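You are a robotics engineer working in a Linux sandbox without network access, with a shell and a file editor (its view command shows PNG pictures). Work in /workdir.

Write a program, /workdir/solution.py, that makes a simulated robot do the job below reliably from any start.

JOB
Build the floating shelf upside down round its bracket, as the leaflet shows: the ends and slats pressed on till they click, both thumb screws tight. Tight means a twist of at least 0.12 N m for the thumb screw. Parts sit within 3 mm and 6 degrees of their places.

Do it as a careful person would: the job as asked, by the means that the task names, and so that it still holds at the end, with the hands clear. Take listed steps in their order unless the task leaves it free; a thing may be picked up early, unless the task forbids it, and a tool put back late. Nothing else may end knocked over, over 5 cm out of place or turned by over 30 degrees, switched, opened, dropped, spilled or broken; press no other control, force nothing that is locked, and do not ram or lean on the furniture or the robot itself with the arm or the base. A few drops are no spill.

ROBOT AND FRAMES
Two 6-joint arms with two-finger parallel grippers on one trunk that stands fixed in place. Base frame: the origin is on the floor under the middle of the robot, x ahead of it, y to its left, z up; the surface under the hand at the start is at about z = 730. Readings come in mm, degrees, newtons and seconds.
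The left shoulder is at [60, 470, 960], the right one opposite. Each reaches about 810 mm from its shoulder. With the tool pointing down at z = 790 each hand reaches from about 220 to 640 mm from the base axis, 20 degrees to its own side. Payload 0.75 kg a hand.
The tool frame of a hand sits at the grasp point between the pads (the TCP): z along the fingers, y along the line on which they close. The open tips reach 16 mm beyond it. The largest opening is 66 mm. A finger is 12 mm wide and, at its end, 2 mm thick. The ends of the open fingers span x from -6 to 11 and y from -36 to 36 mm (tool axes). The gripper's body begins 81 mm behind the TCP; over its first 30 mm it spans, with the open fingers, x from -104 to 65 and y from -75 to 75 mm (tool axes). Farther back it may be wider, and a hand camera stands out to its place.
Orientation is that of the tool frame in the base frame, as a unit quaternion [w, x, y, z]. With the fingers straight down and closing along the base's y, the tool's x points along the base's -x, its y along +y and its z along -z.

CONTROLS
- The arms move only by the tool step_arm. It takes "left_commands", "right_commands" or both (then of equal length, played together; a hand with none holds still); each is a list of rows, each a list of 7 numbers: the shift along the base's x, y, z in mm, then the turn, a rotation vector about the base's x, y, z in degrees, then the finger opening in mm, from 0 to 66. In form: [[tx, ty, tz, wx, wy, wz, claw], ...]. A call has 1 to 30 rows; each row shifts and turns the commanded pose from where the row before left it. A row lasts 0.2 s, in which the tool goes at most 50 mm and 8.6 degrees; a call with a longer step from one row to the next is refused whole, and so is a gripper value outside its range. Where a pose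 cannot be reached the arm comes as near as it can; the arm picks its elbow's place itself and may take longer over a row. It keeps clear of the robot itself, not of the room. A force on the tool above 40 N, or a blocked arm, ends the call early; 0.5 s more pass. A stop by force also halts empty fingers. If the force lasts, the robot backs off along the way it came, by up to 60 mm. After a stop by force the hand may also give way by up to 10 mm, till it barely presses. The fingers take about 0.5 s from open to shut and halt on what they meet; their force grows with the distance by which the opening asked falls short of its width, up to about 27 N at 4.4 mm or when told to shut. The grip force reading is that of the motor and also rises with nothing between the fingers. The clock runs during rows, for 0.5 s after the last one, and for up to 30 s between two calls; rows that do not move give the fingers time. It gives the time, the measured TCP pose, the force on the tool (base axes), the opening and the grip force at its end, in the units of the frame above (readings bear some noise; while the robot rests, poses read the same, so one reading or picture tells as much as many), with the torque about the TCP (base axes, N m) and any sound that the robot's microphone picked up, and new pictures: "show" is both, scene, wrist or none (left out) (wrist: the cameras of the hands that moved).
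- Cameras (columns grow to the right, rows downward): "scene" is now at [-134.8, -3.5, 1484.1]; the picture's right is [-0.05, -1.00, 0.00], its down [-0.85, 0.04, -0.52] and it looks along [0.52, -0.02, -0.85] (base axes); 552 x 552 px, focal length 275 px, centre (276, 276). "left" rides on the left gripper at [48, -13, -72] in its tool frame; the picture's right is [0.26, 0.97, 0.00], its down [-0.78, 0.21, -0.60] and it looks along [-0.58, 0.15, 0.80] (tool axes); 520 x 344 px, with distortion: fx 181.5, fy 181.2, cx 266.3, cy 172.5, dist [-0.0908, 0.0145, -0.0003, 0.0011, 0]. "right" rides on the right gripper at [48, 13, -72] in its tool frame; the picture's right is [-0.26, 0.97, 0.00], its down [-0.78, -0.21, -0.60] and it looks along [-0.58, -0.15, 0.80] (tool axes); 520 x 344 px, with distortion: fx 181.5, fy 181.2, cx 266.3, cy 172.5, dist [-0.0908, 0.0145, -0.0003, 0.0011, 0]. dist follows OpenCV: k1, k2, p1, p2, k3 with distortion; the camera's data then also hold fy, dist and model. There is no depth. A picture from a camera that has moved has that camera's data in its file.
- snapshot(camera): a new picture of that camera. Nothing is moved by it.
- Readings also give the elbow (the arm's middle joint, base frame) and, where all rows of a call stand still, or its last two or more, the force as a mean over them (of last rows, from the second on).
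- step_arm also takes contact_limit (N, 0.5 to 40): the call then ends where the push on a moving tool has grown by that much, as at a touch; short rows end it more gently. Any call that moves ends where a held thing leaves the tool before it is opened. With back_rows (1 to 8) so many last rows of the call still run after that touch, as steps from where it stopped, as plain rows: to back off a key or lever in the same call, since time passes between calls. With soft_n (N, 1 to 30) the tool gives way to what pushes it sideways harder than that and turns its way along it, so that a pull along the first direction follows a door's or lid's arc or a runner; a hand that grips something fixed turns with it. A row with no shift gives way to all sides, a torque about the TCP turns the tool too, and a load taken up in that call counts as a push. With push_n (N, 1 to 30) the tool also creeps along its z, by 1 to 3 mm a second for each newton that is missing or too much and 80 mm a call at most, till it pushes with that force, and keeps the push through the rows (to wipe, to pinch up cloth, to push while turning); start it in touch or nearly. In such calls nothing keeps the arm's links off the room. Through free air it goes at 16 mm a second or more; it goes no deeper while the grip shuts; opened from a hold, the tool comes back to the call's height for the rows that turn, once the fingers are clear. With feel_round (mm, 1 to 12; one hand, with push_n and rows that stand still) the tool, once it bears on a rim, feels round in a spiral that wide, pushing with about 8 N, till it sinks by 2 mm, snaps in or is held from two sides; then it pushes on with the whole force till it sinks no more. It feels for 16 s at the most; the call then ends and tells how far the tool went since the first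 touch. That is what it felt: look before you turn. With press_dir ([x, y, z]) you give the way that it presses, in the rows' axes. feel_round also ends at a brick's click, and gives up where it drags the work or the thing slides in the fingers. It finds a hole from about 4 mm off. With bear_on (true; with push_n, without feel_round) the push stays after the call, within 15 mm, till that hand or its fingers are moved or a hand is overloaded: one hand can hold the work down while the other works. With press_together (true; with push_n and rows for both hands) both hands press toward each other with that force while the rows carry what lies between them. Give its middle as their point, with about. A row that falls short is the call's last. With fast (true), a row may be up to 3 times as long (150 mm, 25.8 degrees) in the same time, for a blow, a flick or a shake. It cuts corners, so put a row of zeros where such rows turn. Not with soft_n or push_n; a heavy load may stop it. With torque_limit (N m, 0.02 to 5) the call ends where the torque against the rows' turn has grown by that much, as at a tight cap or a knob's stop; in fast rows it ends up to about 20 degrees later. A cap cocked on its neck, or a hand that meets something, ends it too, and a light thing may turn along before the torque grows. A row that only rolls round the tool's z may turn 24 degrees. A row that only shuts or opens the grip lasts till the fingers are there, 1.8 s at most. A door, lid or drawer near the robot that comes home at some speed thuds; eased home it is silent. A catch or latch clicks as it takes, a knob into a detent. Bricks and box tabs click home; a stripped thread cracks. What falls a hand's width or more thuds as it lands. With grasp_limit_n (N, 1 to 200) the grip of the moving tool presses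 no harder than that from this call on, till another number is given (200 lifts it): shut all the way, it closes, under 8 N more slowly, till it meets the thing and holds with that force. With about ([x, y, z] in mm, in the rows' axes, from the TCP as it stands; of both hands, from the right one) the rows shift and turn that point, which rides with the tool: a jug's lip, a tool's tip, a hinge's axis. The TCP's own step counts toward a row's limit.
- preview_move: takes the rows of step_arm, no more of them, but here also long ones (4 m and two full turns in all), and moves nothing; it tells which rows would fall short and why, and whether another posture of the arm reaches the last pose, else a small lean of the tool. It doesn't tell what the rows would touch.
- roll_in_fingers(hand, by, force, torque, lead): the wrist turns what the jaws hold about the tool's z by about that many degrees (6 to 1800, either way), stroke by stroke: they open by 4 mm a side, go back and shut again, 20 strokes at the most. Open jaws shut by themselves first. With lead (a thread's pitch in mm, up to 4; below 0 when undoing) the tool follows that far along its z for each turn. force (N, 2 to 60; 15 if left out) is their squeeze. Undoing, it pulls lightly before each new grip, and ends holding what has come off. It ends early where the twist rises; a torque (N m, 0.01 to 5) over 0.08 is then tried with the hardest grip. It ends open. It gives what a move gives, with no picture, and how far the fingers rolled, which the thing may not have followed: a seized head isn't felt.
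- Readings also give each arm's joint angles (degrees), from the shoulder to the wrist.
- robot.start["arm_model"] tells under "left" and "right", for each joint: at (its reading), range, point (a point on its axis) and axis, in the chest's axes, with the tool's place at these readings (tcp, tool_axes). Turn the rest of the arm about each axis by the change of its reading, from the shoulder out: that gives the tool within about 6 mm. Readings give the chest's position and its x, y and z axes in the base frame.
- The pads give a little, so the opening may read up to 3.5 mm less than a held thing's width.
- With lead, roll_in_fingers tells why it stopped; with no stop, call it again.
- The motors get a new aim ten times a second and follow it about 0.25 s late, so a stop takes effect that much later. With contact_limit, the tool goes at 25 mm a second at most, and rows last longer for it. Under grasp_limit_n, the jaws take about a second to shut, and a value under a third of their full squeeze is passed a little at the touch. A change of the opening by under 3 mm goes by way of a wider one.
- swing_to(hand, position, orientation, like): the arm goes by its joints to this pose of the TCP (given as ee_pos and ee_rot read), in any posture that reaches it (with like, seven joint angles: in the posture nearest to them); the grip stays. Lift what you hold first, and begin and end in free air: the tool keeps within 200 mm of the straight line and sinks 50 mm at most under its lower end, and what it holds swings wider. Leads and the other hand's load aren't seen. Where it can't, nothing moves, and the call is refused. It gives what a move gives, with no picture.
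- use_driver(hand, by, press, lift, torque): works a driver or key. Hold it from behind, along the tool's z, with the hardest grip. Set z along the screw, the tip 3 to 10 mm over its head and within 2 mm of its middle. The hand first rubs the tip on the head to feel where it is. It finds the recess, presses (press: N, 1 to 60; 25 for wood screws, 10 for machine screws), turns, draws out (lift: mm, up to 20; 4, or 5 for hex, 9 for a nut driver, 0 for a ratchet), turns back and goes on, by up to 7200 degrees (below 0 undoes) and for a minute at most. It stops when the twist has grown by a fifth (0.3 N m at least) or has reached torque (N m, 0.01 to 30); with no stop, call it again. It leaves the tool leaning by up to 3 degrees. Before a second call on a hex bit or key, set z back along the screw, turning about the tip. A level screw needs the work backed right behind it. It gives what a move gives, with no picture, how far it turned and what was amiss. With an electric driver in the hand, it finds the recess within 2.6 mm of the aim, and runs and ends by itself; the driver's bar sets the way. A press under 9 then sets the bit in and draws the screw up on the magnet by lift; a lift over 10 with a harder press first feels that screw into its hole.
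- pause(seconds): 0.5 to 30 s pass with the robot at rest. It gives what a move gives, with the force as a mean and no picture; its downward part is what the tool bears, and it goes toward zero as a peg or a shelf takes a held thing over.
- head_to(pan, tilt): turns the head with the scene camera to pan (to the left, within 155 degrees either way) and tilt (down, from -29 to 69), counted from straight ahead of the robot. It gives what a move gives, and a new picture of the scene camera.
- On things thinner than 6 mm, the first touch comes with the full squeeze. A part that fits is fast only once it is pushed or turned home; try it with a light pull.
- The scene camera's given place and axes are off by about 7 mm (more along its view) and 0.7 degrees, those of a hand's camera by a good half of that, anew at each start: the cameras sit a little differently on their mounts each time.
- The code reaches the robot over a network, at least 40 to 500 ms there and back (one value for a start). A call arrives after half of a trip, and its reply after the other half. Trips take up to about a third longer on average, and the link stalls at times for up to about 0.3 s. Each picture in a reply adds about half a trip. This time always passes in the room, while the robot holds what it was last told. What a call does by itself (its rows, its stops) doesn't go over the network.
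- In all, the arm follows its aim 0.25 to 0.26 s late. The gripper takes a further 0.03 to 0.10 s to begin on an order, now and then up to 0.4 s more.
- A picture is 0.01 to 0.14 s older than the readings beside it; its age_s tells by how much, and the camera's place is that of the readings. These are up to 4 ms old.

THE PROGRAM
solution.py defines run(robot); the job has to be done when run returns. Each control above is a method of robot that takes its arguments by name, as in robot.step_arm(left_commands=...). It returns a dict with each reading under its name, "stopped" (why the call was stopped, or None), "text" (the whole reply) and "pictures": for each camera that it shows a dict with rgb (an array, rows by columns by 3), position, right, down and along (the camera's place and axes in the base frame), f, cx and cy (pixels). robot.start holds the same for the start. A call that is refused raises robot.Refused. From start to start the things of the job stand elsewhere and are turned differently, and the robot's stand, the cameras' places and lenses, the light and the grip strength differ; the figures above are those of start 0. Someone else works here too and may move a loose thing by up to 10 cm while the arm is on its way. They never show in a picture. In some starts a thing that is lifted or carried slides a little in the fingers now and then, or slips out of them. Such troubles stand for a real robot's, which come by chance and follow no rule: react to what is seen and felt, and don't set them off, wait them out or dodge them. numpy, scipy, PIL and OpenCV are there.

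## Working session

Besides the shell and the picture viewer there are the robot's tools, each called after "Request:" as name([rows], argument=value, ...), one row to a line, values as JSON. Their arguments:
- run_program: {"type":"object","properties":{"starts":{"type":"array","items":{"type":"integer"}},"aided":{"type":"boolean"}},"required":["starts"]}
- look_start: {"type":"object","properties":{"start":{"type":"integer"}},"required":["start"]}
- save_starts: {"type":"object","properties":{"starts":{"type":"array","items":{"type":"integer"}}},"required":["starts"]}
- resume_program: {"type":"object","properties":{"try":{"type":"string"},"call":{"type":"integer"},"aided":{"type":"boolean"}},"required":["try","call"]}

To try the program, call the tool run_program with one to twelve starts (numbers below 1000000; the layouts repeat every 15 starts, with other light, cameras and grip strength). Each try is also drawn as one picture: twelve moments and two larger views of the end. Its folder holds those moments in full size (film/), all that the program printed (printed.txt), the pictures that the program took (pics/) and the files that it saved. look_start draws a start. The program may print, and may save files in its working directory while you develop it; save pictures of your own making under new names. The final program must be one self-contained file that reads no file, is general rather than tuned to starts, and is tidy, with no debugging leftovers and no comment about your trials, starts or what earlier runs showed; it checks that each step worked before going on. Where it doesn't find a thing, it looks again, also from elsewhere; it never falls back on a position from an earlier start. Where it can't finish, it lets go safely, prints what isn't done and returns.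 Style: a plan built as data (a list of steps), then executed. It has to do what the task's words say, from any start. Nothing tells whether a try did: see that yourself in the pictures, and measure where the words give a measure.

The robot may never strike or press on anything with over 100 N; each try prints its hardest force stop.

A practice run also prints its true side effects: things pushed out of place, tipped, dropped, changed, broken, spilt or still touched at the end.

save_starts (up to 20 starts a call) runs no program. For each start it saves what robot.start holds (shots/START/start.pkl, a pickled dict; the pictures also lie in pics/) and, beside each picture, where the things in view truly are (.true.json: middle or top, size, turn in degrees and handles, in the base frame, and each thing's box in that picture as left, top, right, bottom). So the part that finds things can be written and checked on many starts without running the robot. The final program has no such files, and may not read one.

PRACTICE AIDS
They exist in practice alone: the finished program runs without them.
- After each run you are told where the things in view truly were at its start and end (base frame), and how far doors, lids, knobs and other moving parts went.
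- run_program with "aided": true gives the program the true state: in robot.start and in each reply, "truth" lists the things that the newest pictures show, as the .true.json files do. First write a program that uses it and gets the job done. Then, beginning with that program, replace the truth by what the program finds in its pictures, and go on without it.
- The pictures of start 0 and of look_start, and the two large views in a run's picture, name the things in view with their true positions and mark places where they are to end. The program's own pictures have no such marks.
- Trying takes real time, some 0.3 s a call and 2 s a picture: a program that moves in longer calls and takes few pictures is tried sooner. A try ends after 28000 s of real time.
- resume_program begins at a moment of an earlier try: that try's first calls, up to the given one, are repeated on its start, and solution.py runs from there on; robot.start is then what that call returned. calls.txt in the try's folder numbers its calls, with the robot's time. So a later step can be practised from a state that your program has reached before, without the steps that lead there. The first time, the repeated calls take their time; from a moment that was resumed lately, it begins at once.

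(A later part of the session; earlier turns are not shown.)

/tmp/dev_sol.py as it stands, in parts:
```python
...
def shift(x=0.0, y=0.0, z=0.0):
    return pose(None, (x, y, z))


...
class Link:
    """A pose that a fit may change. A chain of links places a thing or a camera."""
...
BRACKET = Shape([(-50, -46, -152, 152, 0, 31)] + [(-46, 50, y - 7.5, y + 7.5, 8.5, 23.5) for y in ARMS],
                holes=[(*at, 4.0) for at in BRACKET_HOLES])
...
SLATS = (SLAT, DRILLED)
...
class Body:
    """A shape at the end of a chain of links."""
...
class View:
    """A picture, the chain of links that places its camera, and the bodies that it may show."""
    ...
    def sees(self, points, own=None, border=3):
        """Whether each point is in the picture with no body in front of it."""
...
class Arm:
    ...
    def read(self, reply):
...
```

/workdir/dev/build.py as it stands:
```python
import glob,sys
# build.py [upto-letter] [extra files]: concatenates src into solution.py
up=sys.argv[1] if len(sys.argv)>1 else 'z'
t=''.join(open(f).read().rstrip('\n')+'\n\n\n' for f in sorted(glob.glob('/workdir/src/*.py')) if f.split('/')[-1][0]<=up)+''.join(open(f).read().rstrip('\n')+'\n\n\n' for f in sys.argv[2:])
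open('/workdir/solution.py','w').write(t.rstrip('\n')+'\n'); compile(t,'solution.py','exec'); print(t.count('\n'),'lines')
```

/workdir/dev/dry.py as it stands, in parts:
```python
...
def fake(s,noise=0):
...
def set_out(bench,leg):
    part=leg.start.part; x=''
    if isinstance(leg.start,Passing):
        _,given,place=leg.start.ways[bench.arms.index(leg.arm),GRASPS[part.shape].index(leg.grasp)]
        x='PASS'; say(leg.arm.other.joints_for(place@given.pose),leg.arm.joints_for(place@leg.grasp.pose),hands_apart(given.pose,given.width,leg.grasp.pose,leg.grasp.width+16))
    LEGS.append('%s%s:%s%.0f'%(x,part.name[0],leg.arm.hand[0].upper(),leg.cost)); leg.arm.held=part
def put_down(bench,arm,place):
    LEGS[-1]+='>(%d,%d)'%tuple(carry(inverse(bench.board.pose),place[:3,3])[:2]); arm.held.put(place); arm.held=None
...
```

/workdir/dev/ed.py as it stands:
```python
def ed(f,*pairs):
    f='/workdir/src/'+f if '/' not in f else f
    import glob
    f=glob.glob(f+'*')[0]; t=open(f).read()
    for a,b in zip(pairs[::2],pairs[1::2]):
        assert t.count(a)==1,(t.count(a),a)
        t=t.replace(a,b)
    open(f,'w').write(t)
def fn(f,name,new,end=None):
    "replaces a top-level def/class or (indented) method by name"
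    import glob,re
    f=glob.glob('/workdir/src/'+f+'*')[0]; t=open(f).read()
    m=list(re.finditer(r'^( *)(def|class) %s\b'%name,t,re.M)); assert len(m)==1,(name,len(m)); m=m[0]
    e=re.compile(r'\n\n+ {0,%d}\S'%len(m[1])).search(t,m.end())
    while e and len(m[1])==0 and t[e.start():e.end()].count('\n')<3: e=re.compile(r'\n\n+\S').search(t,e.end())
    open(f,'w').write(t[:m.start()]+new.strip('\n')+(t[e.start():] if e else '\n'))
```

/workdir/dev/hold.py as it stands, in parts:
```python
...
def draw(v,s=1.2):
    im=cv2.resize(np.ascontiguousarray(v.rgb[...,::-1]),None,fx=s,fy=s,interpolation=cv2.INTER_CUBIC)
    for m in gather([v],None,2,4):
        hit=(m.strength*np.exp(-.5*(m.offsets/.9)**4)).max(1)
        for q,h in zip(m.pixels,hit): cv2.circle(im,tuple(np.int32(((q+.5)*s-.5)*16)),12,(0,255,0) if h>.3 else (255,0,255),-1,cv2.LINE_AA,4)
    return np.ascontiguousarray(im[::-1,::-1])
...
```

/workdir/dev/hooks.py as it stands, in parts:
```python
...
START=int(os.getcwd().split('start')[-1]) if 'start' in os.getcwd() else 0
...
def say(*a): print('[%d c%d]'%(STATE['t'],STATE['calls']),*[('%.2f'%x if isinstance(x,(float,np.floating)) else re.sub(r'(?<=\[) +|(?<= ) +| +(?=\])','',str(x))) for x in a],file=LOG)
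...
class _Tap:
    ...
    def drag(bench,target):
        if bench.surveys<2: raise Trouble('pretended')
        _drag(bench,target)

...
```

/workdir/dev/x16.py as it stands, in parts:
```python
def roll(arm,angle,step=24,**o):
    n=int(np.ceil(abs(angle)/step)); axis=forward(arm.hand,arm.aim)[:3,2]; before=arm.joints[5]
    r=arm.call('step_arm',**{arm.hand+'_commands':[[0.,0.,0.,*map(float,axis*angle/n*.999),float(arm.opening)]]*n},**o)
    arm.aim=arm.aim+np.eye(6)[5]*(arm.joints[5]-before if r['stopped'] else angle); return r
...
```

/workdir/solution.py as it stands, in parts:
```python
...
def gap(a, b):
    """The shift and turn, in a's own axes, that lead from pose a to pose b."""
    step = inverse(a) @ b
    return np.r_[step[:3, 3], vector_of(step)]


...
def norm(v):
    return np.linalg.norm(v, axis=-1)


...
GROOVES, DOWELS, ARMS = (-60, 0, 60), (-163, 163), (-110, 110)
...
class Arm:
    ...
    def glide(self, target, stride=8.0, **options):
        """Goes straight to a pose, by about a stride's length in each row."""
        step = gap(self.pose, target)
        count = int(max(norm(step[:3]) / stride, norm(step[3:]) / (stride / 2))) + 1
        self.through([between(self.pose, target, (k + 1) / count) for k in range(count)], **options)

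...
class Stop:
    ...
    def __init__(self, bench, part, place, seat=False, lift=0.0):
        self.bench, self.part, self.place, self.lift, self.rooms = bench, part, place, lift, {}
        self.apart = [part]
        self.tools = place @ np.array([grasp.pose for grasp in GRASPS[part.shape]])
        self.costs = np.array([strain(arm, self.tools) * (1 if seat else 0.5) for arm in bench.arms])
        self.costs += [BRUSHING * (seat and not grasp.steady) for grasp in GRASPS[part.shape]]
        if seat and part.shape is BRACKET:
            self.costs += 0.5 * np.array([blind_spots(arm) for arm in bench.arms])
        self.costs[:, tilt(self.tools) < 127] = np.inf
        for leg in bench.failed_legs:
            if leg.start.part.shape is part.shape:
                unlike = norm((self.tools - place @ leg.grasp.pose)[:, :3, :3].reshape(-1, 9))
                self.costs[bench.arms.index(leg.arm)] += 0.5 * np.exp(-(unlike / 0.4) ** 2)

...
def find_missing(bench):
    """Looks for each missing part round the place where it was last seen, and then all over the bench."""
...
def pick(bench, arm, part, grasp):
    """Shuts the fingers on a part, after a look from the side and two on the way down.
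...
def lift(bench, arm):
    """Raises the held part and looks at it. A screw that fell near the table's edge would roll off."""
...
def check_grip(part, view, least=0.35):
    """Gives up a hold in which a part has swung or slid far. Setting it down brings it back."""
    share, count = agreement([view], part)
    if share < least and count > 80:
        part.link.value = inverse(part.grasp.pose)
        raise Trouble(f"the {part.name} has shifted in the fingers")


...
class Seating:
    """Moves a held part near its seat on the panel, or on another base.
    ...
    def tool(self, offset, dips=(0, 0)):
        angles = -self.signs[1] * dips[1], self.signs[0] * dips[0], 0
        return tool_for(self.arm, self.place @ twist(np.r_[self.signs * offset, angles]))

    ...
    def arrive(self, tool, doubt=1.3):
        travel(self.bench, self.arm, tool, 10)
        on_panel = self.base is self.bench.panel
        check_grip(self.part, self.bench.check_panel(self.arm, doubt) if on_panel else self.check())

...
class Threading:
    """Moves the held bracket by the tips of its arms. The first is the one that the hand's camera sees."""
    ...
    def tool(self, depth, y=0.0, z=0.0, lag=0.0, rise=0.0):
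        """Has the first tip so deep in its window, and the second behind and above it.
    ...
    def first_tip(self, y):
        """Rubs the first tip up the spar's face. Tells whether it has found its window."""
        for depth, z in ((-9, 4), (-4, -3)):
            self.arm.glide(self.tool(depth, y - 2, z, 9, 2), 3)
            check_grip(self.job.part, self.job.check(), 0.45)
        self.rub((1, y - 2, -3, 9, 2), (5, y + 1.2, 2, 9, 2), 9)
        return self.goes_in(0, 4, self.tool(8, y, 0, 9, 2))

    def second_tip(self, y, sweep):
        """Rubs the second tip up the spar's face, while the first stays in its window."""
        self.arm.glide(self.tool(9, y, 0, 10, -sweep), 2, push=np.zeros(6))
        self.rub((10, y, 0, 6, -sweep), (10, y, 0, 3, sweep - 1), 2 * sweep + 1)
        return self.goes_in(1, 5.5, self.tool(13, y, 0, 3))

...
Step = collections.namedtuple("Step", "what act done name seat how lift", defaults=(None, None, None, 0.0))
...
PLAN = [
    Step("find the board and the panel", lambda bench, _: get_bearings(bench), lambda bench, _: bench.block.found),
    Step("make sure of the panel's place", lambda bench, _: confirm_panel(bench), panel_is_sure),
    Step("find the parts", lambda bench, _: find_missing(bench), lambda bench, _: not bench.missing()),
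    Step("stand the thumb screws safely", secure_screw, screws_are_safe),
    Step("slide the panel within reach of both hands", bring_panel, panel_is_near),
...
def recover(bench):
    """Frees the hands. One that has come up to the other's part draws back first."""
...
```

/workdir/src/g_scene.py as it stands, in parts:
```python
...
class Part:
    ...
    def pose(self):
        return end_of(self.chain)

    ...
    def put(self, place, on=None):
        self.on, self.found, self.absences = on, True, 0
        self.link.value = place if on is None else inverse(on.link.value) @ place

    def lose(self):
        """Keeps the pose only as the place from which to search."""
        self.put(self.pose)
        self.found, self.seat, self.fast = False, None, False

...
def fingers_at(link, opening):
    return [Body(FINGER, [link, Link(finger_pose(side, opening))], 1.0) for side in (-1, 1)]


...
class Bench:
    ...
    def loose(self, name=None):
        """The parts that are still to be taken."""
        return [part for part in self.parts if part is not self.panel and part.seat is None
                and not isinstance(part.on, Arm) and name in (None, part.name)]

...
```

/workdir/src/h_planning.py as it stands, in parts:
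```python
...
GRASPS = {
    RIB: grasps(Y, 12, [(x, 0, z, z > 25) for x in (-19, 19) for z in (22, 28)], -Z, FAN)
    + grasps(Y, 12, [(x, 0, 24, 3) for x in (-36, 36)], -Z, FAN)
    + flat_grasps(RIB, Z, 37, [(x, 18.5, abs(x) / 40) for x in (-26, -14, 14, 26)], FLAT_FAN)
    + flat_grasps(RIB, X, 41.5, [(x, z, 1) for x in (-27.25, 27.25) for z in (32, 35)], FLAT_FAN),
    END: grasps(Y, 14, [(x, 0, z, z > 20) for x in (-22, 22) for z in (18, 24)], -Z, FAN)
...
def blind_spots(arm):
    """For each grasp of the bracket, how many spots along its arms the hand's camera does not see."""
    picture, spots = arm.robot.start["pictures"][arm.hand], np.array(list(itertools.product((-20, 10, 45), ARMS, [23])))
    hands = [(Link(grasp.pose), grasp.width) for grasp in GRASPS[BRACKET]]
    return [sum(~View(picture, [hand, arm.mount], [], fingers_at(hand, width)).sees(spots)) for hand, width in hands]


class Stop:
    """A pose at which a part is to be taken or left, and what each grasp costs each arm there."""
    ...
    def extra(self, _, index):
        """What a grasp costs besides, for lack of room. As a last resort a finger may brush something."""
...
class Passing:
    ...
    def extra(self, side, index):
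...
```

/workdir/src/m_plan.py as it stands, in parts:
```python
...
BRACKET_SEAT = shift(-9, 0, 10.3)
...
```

```bash
cd /workdir; export OMP_NUM_THREADS=1 OPENBLAS_NUM_THREADS=1; cp src_051/m_plan.py src/m_plan.py; head -12 dev/lib.py | cut -c1-200; sed -i "s|LEGS.append('%s%s:%s%.0f'%(x,part.name\[0\],leg.arm.hand\[0\].upper(),leg.cost))|LEGS.append('%s%s:%s%.0f'%(x,part.name[0],leg.arm.hand[0].upper(),leg.cost)+('#%d'%GRASPS[BRACKET].index(leg.grasp) if part.shape is BRACKET else ''))|" dev/dry.py; python dev/build.py z dev/hooks.py; (python dev/dry.py 0 1 2 3 4 5 6 7 > /tmp/d1 & python dev/dry.py 8 9 10 11 12 13 14 > /tmp/d2; wait); cat /tmp/d1 /tmp/d2 | cut -c1-260; python - <<'E'
__name__='x'
exec(open('/workdir/dev/dry.py').read())
b=fake(0)
for a in b.arms: print(a.hand,{k:int(v) for k,v in enumerate(blind_spots(a)) if v<6})
E
```

```text
import glob,pickle,sys,time,os
for _f in sorted(glob.glob('/workdir/src/*.py')): exec(compile(open(_f).read(),_f,'exec'))
np.set_printoptions(precision=2,suppress=True,linewidth=190)
def camT(pic):
    u,_,v=np.linalg.svd(np.stack([pic['right'],pic['down'],pic['along']],1)); return pose(u@v,pic['position'])
def readT(st,h):
    q=st[h+'_ee_rot']; return pose(Rotation.from_quat([*q[1:],q[0]]).as_matrix(),st[h+'_ee_pos'])
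def draw(view,bodies=None,s=1.2,rot=True,text='',gamma=1):
    im=cv2.resize(np.ascontiguousarray(view.rgb[...,::-1]),None,fx=s,fy=s,interpolation=cv2.INTER_CUBIC)
    if gamma!=1: im=(255*(im/255.)**gamma).astype(np.uint8)
    for m in gather([view],bodies,2,3 if s>1.5 else 4):
        hit=(m.strength*np.exp(-.5*(m.offsets/.9)**4)).max(1)
3297 lines
0 13s t:L4>(144,295) DRAG5:3 r:L5>(-112,32) r:R1 r:L3 r:L1 s:L3 e:L5>(-112,0) e:R1 e:L1 b:R5#5 REGRIP2 p:R2 d:R1 t:L5 t:L2
1 14s r:L2>(-112,0) t:L4>(144,295) DRAG-30:3 r:R1 r:L1 r:L1 s:L2 e:L5>(-112,16) e:R1 e:L1 b:R5#4 REGRIP2 p:R4 d:R2 t:L2 t:L2
2 14s t:L4>(144,355) DRAG-30:8 r:L5>(-112,0) r:R1 r:L3 r:L1 s:L4 e:L5>(-112,0) e:R1 e:L1 b:R5#9 REGRIP2 p:R4 d:R2 t:L7 t:L3
3 7s r:L2>(-112,0) DRAG-30:8 r:R1 r:L3 r:L1 s:L4 e:L5>(-112,16) e:R1 e:L1 b:R5#9 REGRIP2 p:R4 d:R2 t:L6 t:L2
4 17s e:L2>(-48,208) DRAG-30:8 r:L5>(-112,16) r:R1 r:L3 r:L1 PASSs:L23>(-16,304) s:L4 e:L4>(-112,16) e:R1 e:L1 b:R5#9 REGRIP2 p:R4 d:R2 t:L6 t:L2
5 13s r:L2>(-112,272) DRAG-30:8 PASSr:L16>(-112,16) r:R1 r:L3 r:L1 s:L4 e:L5>(-112,0) e:R1 e:L1 b:R5#9 REGRIP2 p:R4 d:R2 t:L6 t:L2
6 19s DRAG35:4 r:L5>(-112,32) r:R1 r:L5>(-112,32) r:R1 r:L2 s:L5 e:L6>(-112,16) e:R1 e:L1 b:R5#4 REGRIP2 p:R3 d:R2 t:L5>(-16,144) t:R2 t:L1
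7 21s b:R5#1>(-104,27) DRAG35:4 r:L5>(-112,48) r:R1 r:L6>(-112,32) r:R1 r:L2 s:L5 e:L5>(-112,48) e:R1 e:L1 b:R5#5 REGRIP2 p:R3 d:R2 t:L6>(-16,144) t:R2 t:L8
8 24s t:L5>(144,355) t:L6>(144,295) DRAG-30:3 r:L5>(-96,176) r:R1 r:L5>(-112,176) r:R1 r:L5>(-160,304) r:R2 s:R5 e:L4>(-112,240) e:R1 e:L3 b:R5#5 REGRIP2 p:R1 d:R1 t:L8>(-15,79) t:R1 t:L5
9 4s e:R2>(-112,-16) DRAG35:2 r:R2 r:L5 r:L2 s:L4 e:R1 e:L1 b:R5#5 REGRIP2 p:R2 d:R1 t:L7 t:L2
10 27s b:R6#0>(-104,-27) DRAG-30:8 r:L5>(-112,0) r:R1 r:L3 r:L2 s:L4 e:L5>(-112,-16) e:R1 e:L1 b:R5#4 REGRIP2 p:R4 d:R2 PASSt:R9 t:L1
11 33s DRAG35:2 r:L5>(-112,32) r:R1 r:L5 r:L2 s:L4 e:L5>(-160,240) e:R1 e:L1 b:R5#5 REGRIP2 p:R2 d:R1 PASSt:R9 t:L2
12 10s DRAG10:6 r:L5>(-112,32) r:R1 r:L5 r:L2 s:L5 e:L5>(-112,0) e:R1 e:L1 b:R5#4 REGRIP2 p:R4 d:R2 t:L6 t:L1
left {22: 5, 24: 5, 25: 5, 26: 5, 28: 5, 29: 5, 30: 4, 33: 5, 34: 4, 37: 5, 38: 4, 41: 5, 42: 3}
right {1: 5, 3: 5, 5: 5, 7: 4, 9: 5, 11: 4, 12: 5, 13: 5, 15: 4, 16: 5, 17: 5, 19: 4, 20: 5, 21: 5}Traceback (most recent call last):
  File "/workdir/src/f_arm.py", line 76, in call
    self.reply = getattr(self.robot, control)(**options)
                 ~~~~~~~^^^^^^^^^^^^^^^^^^^^^
AttributeError: type object 'R' has no attribute 'step_arm'

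During handling of the above exception, another exception occurred:

Traceback (most recent call last):
  File "/workdir/dev/dry.py", line 48, in <module>
    else: step.act(b,step)
          ~~~~~~~~^^^^^^^^
  File "/workdir/src/m_plan.py", line 173, in <lambda>
    Step("find the parts", lambda bench, _: find_missing(bench), lambda bench, _: not bench.missing()),
                                            ~~~~~~~~~~~~^^^^^^^
  File "/workdir/src/i2_looking.py", line 184, in find_missing
    search(bench, close_ups(bench, point, 270), around(point, 260))
                  ~~~~~~~~~^^^^^^^^^^^^^^^^^^^
  File "/workdir/src/i2_looking.py", line 121, in close_ups
    if look_from(bench, arm, point, toward(way, used), distance, 55, 27):
       ~~~~~~~~~^^^^^^^^^^^^^^^^^^^^^^^^^^^^^^^^^^^^^^^^^^^^^^^^^^^^^^^^
  File "/workdir/src/i2_looking.py", line 23, in look_from
    park(bench, arm.other)
    ~~~~^^^^^^^^^^^^^^^^^^
  File "/workdir/src/h_planning.py", line 361, in park
    travel(bench, arm, place, 30)
    ~~~~~~^^^^^^^^^^^^^^^^^^^^^^^
  File "/workdir/src/h_planning.py", line 354, in travel
    arm.follow(list(rows), rest=1)
    ~~~~~~~~~~^^^^^^^^^^^^^^^^^^^^
  File "/workdir/src/f_arm.py", line 158, in follow
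    self.send(aims, rest, **options)
    ~~~~~~~~~^^^^^^^^^^^^^^^^^^^^^^^
  File "/workdir/src/f_arm.py", line 117, in send
    reply = self.call("step_arm", **{self.hand + "_commands": rows[first:first + ROWS_PER_CALL]}, **options)
  File "/workdir/src/f_arm.py", line 77, in call
    except self.robot.Refused as refusal:
           ^^^^^^^^^^^^^^^^^^
AttributeError: type object 'R' has no attribute 'Refused'
```

```bash
cd /workdir; export OMP_NUM_THREADS=1 OPENBLAS_NUM_THREADS=1; grep -n "LEG bracket" runs/049_start303/dev.txt runs/041_start43/dev.txt | cut -c1-150; awk '/LEG bracket/{n++} n>=3' runs/049_start303/dev.txt | grep -o "bracket:[0-9.]*/[0-9]*\|\] bracket.*\|\] slide.*" | head -20 | cut -c1-120; python - <<'E'
__name__='x'
exec(open('/workdir/dev/dry.py').read())
b=fake(0); a=b.right; ims=[]
fs=sorted(glob.glob('/workdir/runs/051_start603/pics/*.png'),key=lambda f:int(f.split('/')[-1].split('_')[0]))
pic=dict(b.robot.start['pictures']['right']); pic['rgb']=cv2.imread(fs[168])[...,::-1].copy()
P=BRACKET.points[BRACKET.points[:,0]>-40]
for k in (1,3,7,11,4,8):
    h=Link(GRASPS[BRACKET][k].pose); B=Body(BRACKET,[Link(np.eye(4))]); v=View(pic,[h,a.mount],[B],fingers_at(h,4)); s=View(pic,[h,a.mount],[],fingers_at(h,4)).sees(P)
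    ims.append(draw(v,[B],1.1,text='%d %.2f %.2f'%(k,s[P[:,1]<0].mean(),s[P[:,1]>0].mean())))
cv2.imwrite('/workdir/pics/a.png',np.vstack([np.hstack(ims[:3]),np.hstack(ims[3:])])); print(len(P))
E
```

```text
runs/049_start303/dev.txt:210:[513 c340] LEG bracket 5.10 right Stop [-48. -24. 27. 127. 127. 0.] [368.68 -51.53 739.] 0.60
runs/049_start303/dev.txt:245:[602 c400] LEG bracket 2.06 right Stop [-48. -25. 26. -122. -122. -11.] [479.11 -36.73 749.3] 1.55
runs/049_start303/dev.txt:321:[1019 c743] LEG bracket 2.33 right Stop [-48. -18. 27. -122. 122. 11.] [481.87 -33.85 749.3] -1.09
runs/041_start43/dev.txt:467:[1591 c881] LEG bracket 2.06 right Stop [-48. -25. 26. -122. -122. -11.] [471.96 -40.84 749.3] -1.34
runs/041_start43/dev.txt:525:[1778 c1043] LEG bracket 2.25 right Stop [-48. -18. 27. -122. 122. 11.] [472.43 -42.47 749.3] 1.83
bracket:0.81/153
bracket:0.75/283
bracket:0.72/222
bracket:0.84/81
bracket:0.87/81
bracket:0.81/81
bracket:0.90/81
bracket:0.83/82
] bracket 0 [8.24 -1.15] [-47.81 2.24 4.36 -0.62 4.02 -2.47] b(436,-27,769)y-93t4 p(491,-31,763)y-91t0
bracket:0.86/81
] bracket 1 [14.63 11.05] [-38.4 1. 4.5 -0.33 3.36 -0.94] b(445,-28,769)y-91t3 p(491,-31,763)y-91t0
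bracket:0.85/81
] slide -25 [-25.4 0.4 1.81 -0.15 2.3 0.33] b(458,-29,767)y-91t2 p(491,-31,763)y-91t0
bracket:0.72/82
] slide -17 [-17.75 0.28 1.65 -0.14 2.5 0.23] b(466,-29,766)y-91t2 p(491,-31,763)y-91t0
bracket:0.68/82
] slide -9 [-10.48 0.41 1.37 -0.05 2.53 0.21] b(473,-29,766)y-91t3 p(491,-31,763)y-91t0
bracket:0.84/81
] slide -3 [-3.72 0.39 0.91 0.05 2.61 0.14] b(480,-29,765)y-91t3 p(491,-31,763)y-91t0
bracket:0.66/81
448
```

View /workdir/pics/a.png

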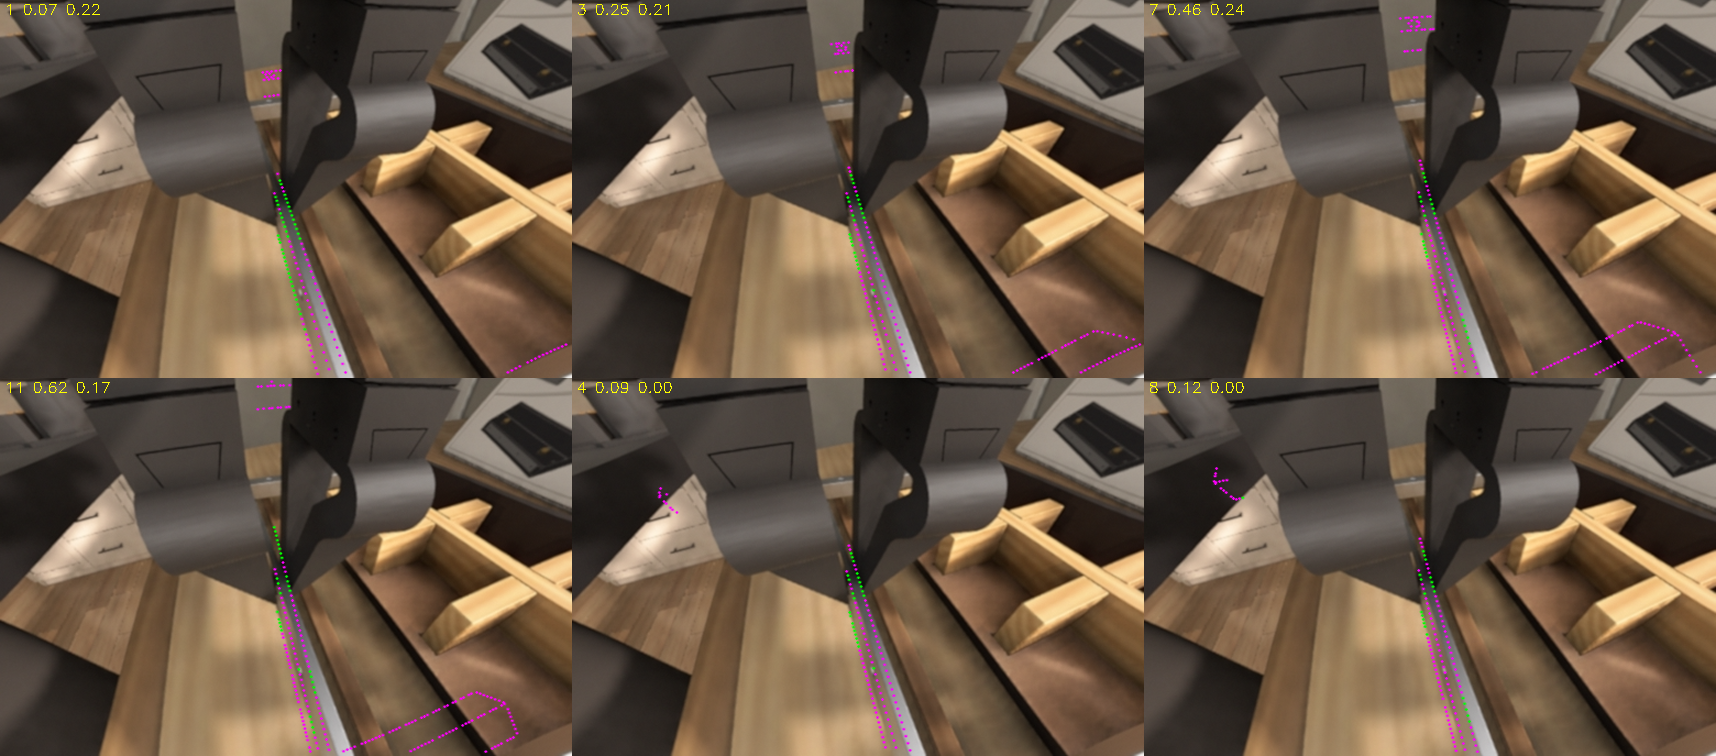

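```bash
cd /workdir; for r in 050_start405 050_start411 050_start409 050_start410 050_start415 049_start303 049_start314; do echo == $r; awk '/STEP slide the bracket/{on=1} on&&/\] width/{p=1;print prev} {if(/  look/)prev=$0} p{print} /\] slide -25/{exit}' runs/$r/dev.txt | sed 's/.*look \([0-9]*\).*panel:[^ ]*.*\(E\[[^]]*\]\) t0.0.0 bracket/\1 P\2 bracket/; s/.*look \([0-9]*\).* bracket:/\1 bracket:/; s/^\[[0-9]* c[0-9]*\]//' | grep -v width | head -9 | cut -c1-130; done
```

```text
== 050_start405
118 bracket:0.74/215[-0.3 -0.1 0. 0. 0. -0.1] E[13.7 3.4 0.5] t0.0/0
119 bracket:0.83/102[-0.2 0.4 -0.2 0. 0.3 0.4] E[13.6 4.3 -0.1] t0.2/0
120 PE[13.7 2.5 0.] bracket:0.81/102[-0. 0. -0.1 -0. 0. 0.] E[14.2 3.6 -0.7] t4.2/4
121 PE[13.9 2.1 0.] bracket:0.85/101[-0. -0. -0.1 -0. 0.1 -0.] E[14.2 3.7 -0.] t3.9/4
122 PE[13.6 1.9 0.] bracket:0.86/102[-0. -0.1 -0.1 -0. 0.1 -0.1] E[13.6 3.2 0.4] t4.2/4
123 PE[13.3 2.5 0.] bracket:0.83/101[-0.1 0.2 -0.2 -0. 0.2 0.2] E[13.8 3.5 -0.8] t4.0/4
 bracket 0 [7.4 -1.91] [-48.61 -1.76 5.43 0.6 3.99 2.45] b(384,-47,771)y-88t4 p(441,-44,763)y-90t0
124 PE[12.8 3. 0.] bracket:0.94/101[-0.1 -0.2 -0.1 -0. 0.2 -0.2] E[12.5 3.9 -0.3] t3.5/3
 bracket 1 [12.85 7.13] [-41.28 -1.26 1.89 0.14 3.52 1.5] b(392,-46,767)y-89t3 p(442,-44,763)y-90t0
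== 050_start411
113 bracket:0.67/212[0.2 0.1 0. 0. 0. -0.2] E[-2.1 12.4 0.5] t0.0/0
114 bracket:0.83/107[-0.2 -0.2 -0.5 -0.1 0.6 -0.] E[-2.3 12.4 0.2] t1.0/1
115 PE[0.3 8.9 0.] bracket:0.77/109[-0. -0.1 0.2 -0.2 -0.3 0.1] E[0.1 11.1 0.7] t3.8/4
116 PE[0.2 8.6 0.] bracket:0.84/108[-0.1 -0.2 -0.1 0.2 0.2 -0.2] E[0.2 10.6 0.4] t4.0/4
117 PE[0.3 8.4 0.] bracket:0.76/110[0. -0.1 0.1 0.1 -0. 0.] E[0.2 10.5 0.9] t4.0/4
118 PE[0.2 8.5 0.] bracket:0.86/94[-0. 0.1 -0.3 0. 0.3 0.2] E[-0.5 10. 0.4] t4.1/4
 bracket 0 [9.15 0.07] [-46.75 -2.21 3.68 0.61 4.04 2.39] b(437,-44,768)y-89t4 p(491,-43,763)y-92t0
119 PE[1.9 7.6 0.] bracket:0.81/92[0. 0. -0. -0. -0. 0.] E[0.2 9.3 0.8] t3.2/3
 bracket 1 [14.11 7.14] [-40.57 -1.52 4. 0.33 3.23 1.82] b(445,-42,768)y-91t3 p(492,-42,763)y-92t0
== 050_start409
123 bracket:0.77/219[-0. 0. 0. 0. 0. -0.2] E[-10.9 5.6 0.5] t0.0/0
124 bracket:0.82/99[-0.1 0.1 -0.2 0. 0.2 0.2] E[-10.9 5.7 -0.8] t0.7/0
125 PE[-10.8 2.9 0.] bracket:0.83/99[-0. 0. -0. 0. 0. 0.] E[-11. 5.1 0.3] t3.8/4
126 PE[-10.7 1.7 0.] bracket:0.84/100[-0. -0. -0.1 -0. 0.1 -0.] E[-12.1 5.3 0.5] t3.9/4
127 PE[-11.8 2.7 0.] bracket:0.86/99[0. -0.1 -0. -0. 0. -0.1] E[-12.5 4.8 0.2] t4.1/4
128 PE[-11.3 2.1 0.] bracket:0.88/99[0. 0. 0.1 -0. -0.2 0.] E[-12.3 4.8 -0.3] t3.9/4
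 bracket 0 [7.69 -1.28] [-48.11 -1.21 3.94 0.76 3.83 2.36] b(435,-32,769)y-89t4 p(490,-30,763)y-91t0
129 PE[-11.1 1.3 0.] bracket:0.63/99[-0.2 0.2 -0.3 -0. 0.3 0.3] E[-12.1 3.6 0.6] t4.1/5
 bracket 1 [12.35 0.18] [-45.07 -2.06 1.88 0.19 4.08 3.18] b(441,-30,766)y-89t5 p(493,-29,763)y-92t0
== 050_start410
115 bracket:0.73/211[0.2 0. 0. 0. 0. -0.3] E[9.4 -2.9 0.5] t0.0/0
116 bracket:0.90/131[-0.1 -0. -0.5 0.1 0.5 -0.1] E[8.9 -3.4 0.1] t1.0/1
117 PE[9.7 -3.4 0.] bracket:0.84/127[-0. 0. -0. 0.1 0. 0.] E[9.4 -3. 1.] t3.6/3
118 PE[8.8 -3. 0.] bracket:0.87/130[-0. -0.1 -0.1 0. 0.1 -0.1] E[8.3 -3.7 0.6] t4.0/4
119 PE[8.6 -3.1 0.] bracket:0.90/128[-0. 0. -0. 0.1 0. 0.] E[8.2 -2.8 0.7] t4.0/4
120 PE[9. -3.4 0.] bracket:0.88/111[0.1 -0.1 -0. -0.1 -0. -0.] E[9.4 -3.2 0.8] t4.0/4
 bracket 0 [7.15 -1.75] [-48.65 -1.8 4.07 0.7 3.98 2.34] b(434,-34,768)y-87t4 p(491,-31,763)y-90t0
121 PE[9.3 -2.9 0.] bracket:0.66/107[0.1 -0.2 0.1 -0.6 -0.2 0.1] E[9.5 -4.1 2.] t3.3/4
 bracket 1 [12.21 2.74] [-43.71 -2.44 5.21 -0.51 3.29 2.46] b(441,-31,768)y-87t4 p(493,-30,763)y-91t0
== 050_start415
221 bracket:0.77/219[0.5 -0.4 0. 0. 0. -0.1] E[-5.7 -1.2 0.5] t0.0/0
222 bracket:0.90/96[-0.2 0.3 -0. 0. 0. 0.4] E[-5.7 -0.8 -0.2] t0.8/1
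223 PE[-4.9 -2.1 0.] bracket:0.87/94[-0. 0. -0.1 -0. 0.1 0.] E[-5.4 -1. -0.5] t3.7/4
224 PE[-5.3 -2.7 0.] bracket:0.85/95[-0. -0. -0.2 -0. 0.2 -0.] E[-6.6 -1.4 -0.2] t4.4/4
225 PE[-5. -2.9 0.] bracket:0.89/95[-0. -0. -0. -0. 0. -0.] E[-5.8 -2. 0.2] t4.5/4
226 PE[-5.9 -2.5 0.] bracket:0.71/95[-0.1 0. -0.2 -0. 0.2 0.] E[-6.2 -1.9 0.] t4.3/4
 bracket 0 [7.63 -1.68] [-48.43 -2.42 4.27 0.62 4.27 2.45] b(437,-35,769)y-89t4 p(493,-33,763)y-91t0
227 PE[-3.8 -2.4 0.] bracket:0.86/95[-0. 0.1 0.1 -0. -0.1 0.1] E[-6.4 -1.4 -0.5] t3.5/3
 bracket 1 [10.48 5.07] [-43.5 -1.31 3.71 0.13 3.51 1.41] b(444,-34,769)y-90t3 p(493,-33,763)y-91t0
== 049_start303
120 bracket:0.72/213[0.5 -0.2 0. 0. 0. -0.1] E[1.6 -3.2 0.5] t0.0/0
121 bracket:0.77/86[-0.3 0.2 -0.3 -0. 0.3 0.2] E[0.8 -2.9 -0.3] t1.0/1
122 PE[1.7 -3. 0.] bracket:0.76/88[-0. -0. -0.1 -0.2 0. 0.] E[1.4 -3.3 -0.5] t3.5/4
123 PE[1.9 -3.3 0.] bracket:0.66/87[0.6 -0.6 -0.4 -0.7 0.2 -0.5] E[2. -3.3 4.8] t4.3/6
124 PE[1.8 -3.1 0.] bracket:0.81/92[-0.3 -0.1 -2.1 -1.8 0.2 0.] E[2. -3.3 2.9] t4.1/4
125 PE[1.1 -3. 0.] bracket:0.81/87[-0.1 -0.1 -0.4 -0.1 0.3 -0.1] E[0.7 -3.3 1.9] t4.2/4
 bracket 0 [6.87 -1.34] [-48.64 -2.02 3.17 0.41 4.18 2.15] b(432,-36,766)y-86t4 p(488,-33,763)y-89t0
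126 PE[3.1 -3.2 0.] bracket:0.67/88[-0.4 0.2 -0.4 -0. 0.5 0.2] E[1.3 -3.6 2.4] t3.9/4
 bracket 1 [11.43 -0.58] [-45.87 -2.69 3.62 0.15 3.87 3.14] b(439,-33,766)y-86t4 p(491,-31,763)y-90t0
== 049_start314
138 bracket:0.75/220[-0.4 -0.3 0. 0. 0. -0.] E[8.9 6.3 0.5] t0.0/0
139 bracket:0.70/106[0.2 1.3 3.7 2.7 -0.5 0.1] E[9.1 6.4 4.] t2.5/0
140 PE[9.5 3.7 0.] bracket:0.77/106[-0.3 -1.5 -2.6 -2.1 1.3 -0.1] E[10.2 5.4 1.1] t5.3/5
141 PE[9.3 3.3 0.] bracket:0.79/105[-0.1 0.1 -0.2 -0. 0.2 0.1] E[10.1 4.7 0.4] t4.3/4
142 PE[9.1 3.3 0.] bracket:0.79/104[0. -0.2 0. -0.1 -0. -0.1] E[9.8 5. 0.4] t4.4/4
143 PE[8.9 3.4 0.] bracket:0.67/99[0. -0.1 -0.1 -0. 0.1 -0.1] E[9.6 4.4 0.7] t4.0/3
 bracket 0 [6.89 -2.96] [-49.38 -1.73 3.91 0.61 3.98 2.59] b(386,-49,768)y-88t3 p(444,-48,763)y-91t0
144 PE[8.9 4. 0.] bracket:0.83/99[-0.1 0.3 0.1 0. -0.1 0.3] E[9.5 3.4 1.2] t3.1/3
 bracket 1 [13.26 2.74] [-43.14 -2.82 2.38 0.26 3.09 2.75] b(394,-47,766)y-88t3 p(446,-47,763)y-92t0
```

```bash
cd /workdir; export OMP_NUM_THREADS=1 OPENBLAS_NUM_THREADS=1; python - <<'E'
__name__='x'
exec(open('/workdir/dev/dry.py').read())
for s,y in ((0,5),(1,-30),(3,-30),(6,35),(8,-30),(9,35),(12,10)):
    b=fake(s); b.panel.put(b.board.pose@shift(16,y)); p=b.bracket
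    for q in b.loose():
        if q is not p and q.shape not in SLATS: q.lose()
    A,B=Stop(b,p,p.pose),Stop(b,p,b.panel.pose@BRACKET_SEAT)
    print(s,' '.join('%s%d:%.1f'%('LR'[side],k,A.costs[side,k]+2*B.costs[side,k]+GRASPS[BRACKET][k].cost+A.extra(side,k)+B.extra(side,k)) for side,k in ((1,4),(1,8),(1,12),(1,5),(1,1),(1,3),(1,7),(0,25),(0,22),(0,26),(0,30))))
E
```

```text
0 R4:2.0 R8:2.7 R12:3.6 R5:2.0 R1:1.9 R3:2.4 R7:3.6 L25:2.7 L22:inf L26:inf L30:inf
1 R4:2.2 R8:2.3 R12:3.0 R5:2.3 R1:3.5 R3:inf R7:inf L25:2.0 L22:2.1 L26:3.2 L30:inf
3 R4:2.1 R8:2.3 R12:2.9 R5:2.2 R1:2.8 R3:5.6 R7:inf L25:3.7 L22:inf L26:inf L30:inf
6 R4:2.0 R8:2.6 R12:3.1 R5:2.0 R1:2.1 R3:3.0 R7:4.8 L25:inf L22:inf L26:inf L30:inf
8 R4:2.2 R8:2.7 R12:3.2 R5:2.1 R1:1.9 R3:2.0 R7:2.2 L25:inf L22:inf L26:inf L30:inf
9 R4:2.2 R8:3.0 R12:3.8 R5:2.2 R1:1.9 R3:2.1 R7:2.9 L25:3.8 L22:inf L26:inf L30:inf
12 R4:2.0 R8:2.4 R12:3.0 R5:2.1 R1:2.5 R3:4.3 R7:inf L25:4.4 L22:inf L26:inf L30:inf
```

```bash
cd /workdir; export OMP_NUM_THREADS=1 OPENBLAS_NUM_THREADS=1; python - <<'E'
exec(open('/workdir/dev/ed.py').read())
fn('h_','blind_spots','''
def blindness(arm, grasp):
    """A cost for how little of each of the bracket's arms the hand's camera sees in a grasp."""
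    hand, points = Link(grasp.pose), BRACKET.points[BRACKET.points[:, 0] > -40]
    view = View(arm.robot.start["pictures"][arm.hand], [hand, arm.mount], [], fingers_at(hand, grasp.width))
    return sum(np.exp(-10 * view.sees(points[points[:, 1] * y > 0]).mean()) for y in ARMS)
''')
ed('h_','''self.costs += 0.5 * np.array([blind_spots(arm) for arm in bench.arms])''','''self.costs += [[blindness(arm, grasp) for grasp in GRASPS[BRACKET]] for arm in bench.arms]''')
E
cat >> dev/hooks.py <<'E'

# ---- practice only: starts 7000..7999 thread the bracket over and over with several grasps
if 7000<=START<8000:
    def _trial(bench,step):
        arm,p=bench.right,bench.bracket
        for k in np.roll([4,1,8,5,3],START).tolist()*2:
            try:
                if norm(gap(bench.target,bench.panel.pose)[:2])>12 or abs(gap(bench.target,bench.panel.pose)[5])>4: drag(bench,bench.target)
                if not p.found: find_missing(bench)
                pick(bench,arm,p,GRASPS[BRACKET][k]); check_grip(p,lift(bench,arm)); DID.setdefault('home',p.refuge)
                job=Seating(bench,arm,BRACKET_SEAT); th=Threading(job); job.arrive(th.tool(-14,0,25,9,2))
                for rep in range(2):
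                    a=th.first_tip(0); b=a and th.second_tip(0,5); say('RESULT',k,int(a),int(b),th.reach)
                    arm.glide(th.tool(-12),3)
                lift(bench,arm); put_down(bench,arm,DID['home'])
            except Trouble as e: say('TROUBLE trial',k,e); recover(bench)
        DID['done']=1
    DID={}; PLAN[9:]=[Step('trial',_trial,lambda b,s:'done' in DID)]
E
python dev/build.py z dev/hooks.py; python - <<'E'
exec(open('/workdir/solution.py').read()); print([s.what for s in PLAN[7:10]])
E
(python dev/dry.py 1 3 > /tmp/d1 & python dev/dry.py 9 12 > /tmp/d2; wait); cat /tmp/d1 /tmp/d2 | cut -c1-260; rm -f runs/050_start4{08,11,15,19}/v*.pkl runs/050*/v*.jpg
```

```text
3315 lines
['set the left rib in its groove', 'set the spar across the ribs', 'set the right end on its dowels']
1 14s r:L2>(-112,0) t:L4>(144,295) DRAG-30:3 r:R1 r:L1 r:L1 s:L2 e:L5>(-112,16) e:R1 e:L1 b:R3#4 REGRIP2 p:R4 d:R2 t:L2 t:L2
3 7s r:L2>(-112,0) DRAG-30:8 r:R1 r:L3 r:L1 s:L4 e:L5>(-112,16) e:R1 e:L1 b:R3#5 REGRIP2 p:R4 d:R2 t:L6 t:L2
9 4s e:R2>(-112,-16) DRAG35:2 r:R2 r:L5 r:L2 s:L4 e:R1 e:L1 b:R3#1 REGRIP2 p:R2 d:R1 t:L7 t:L2
12 9s DRAG5:6 r:L5>(-112,32) r:R1 r:L7 r:L2 s:L5 e:L5>(-112,0) e:R1 e:L1 b:R3#4 REGRIP2 p:R4 d:R2 t:L7 t:L1
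```

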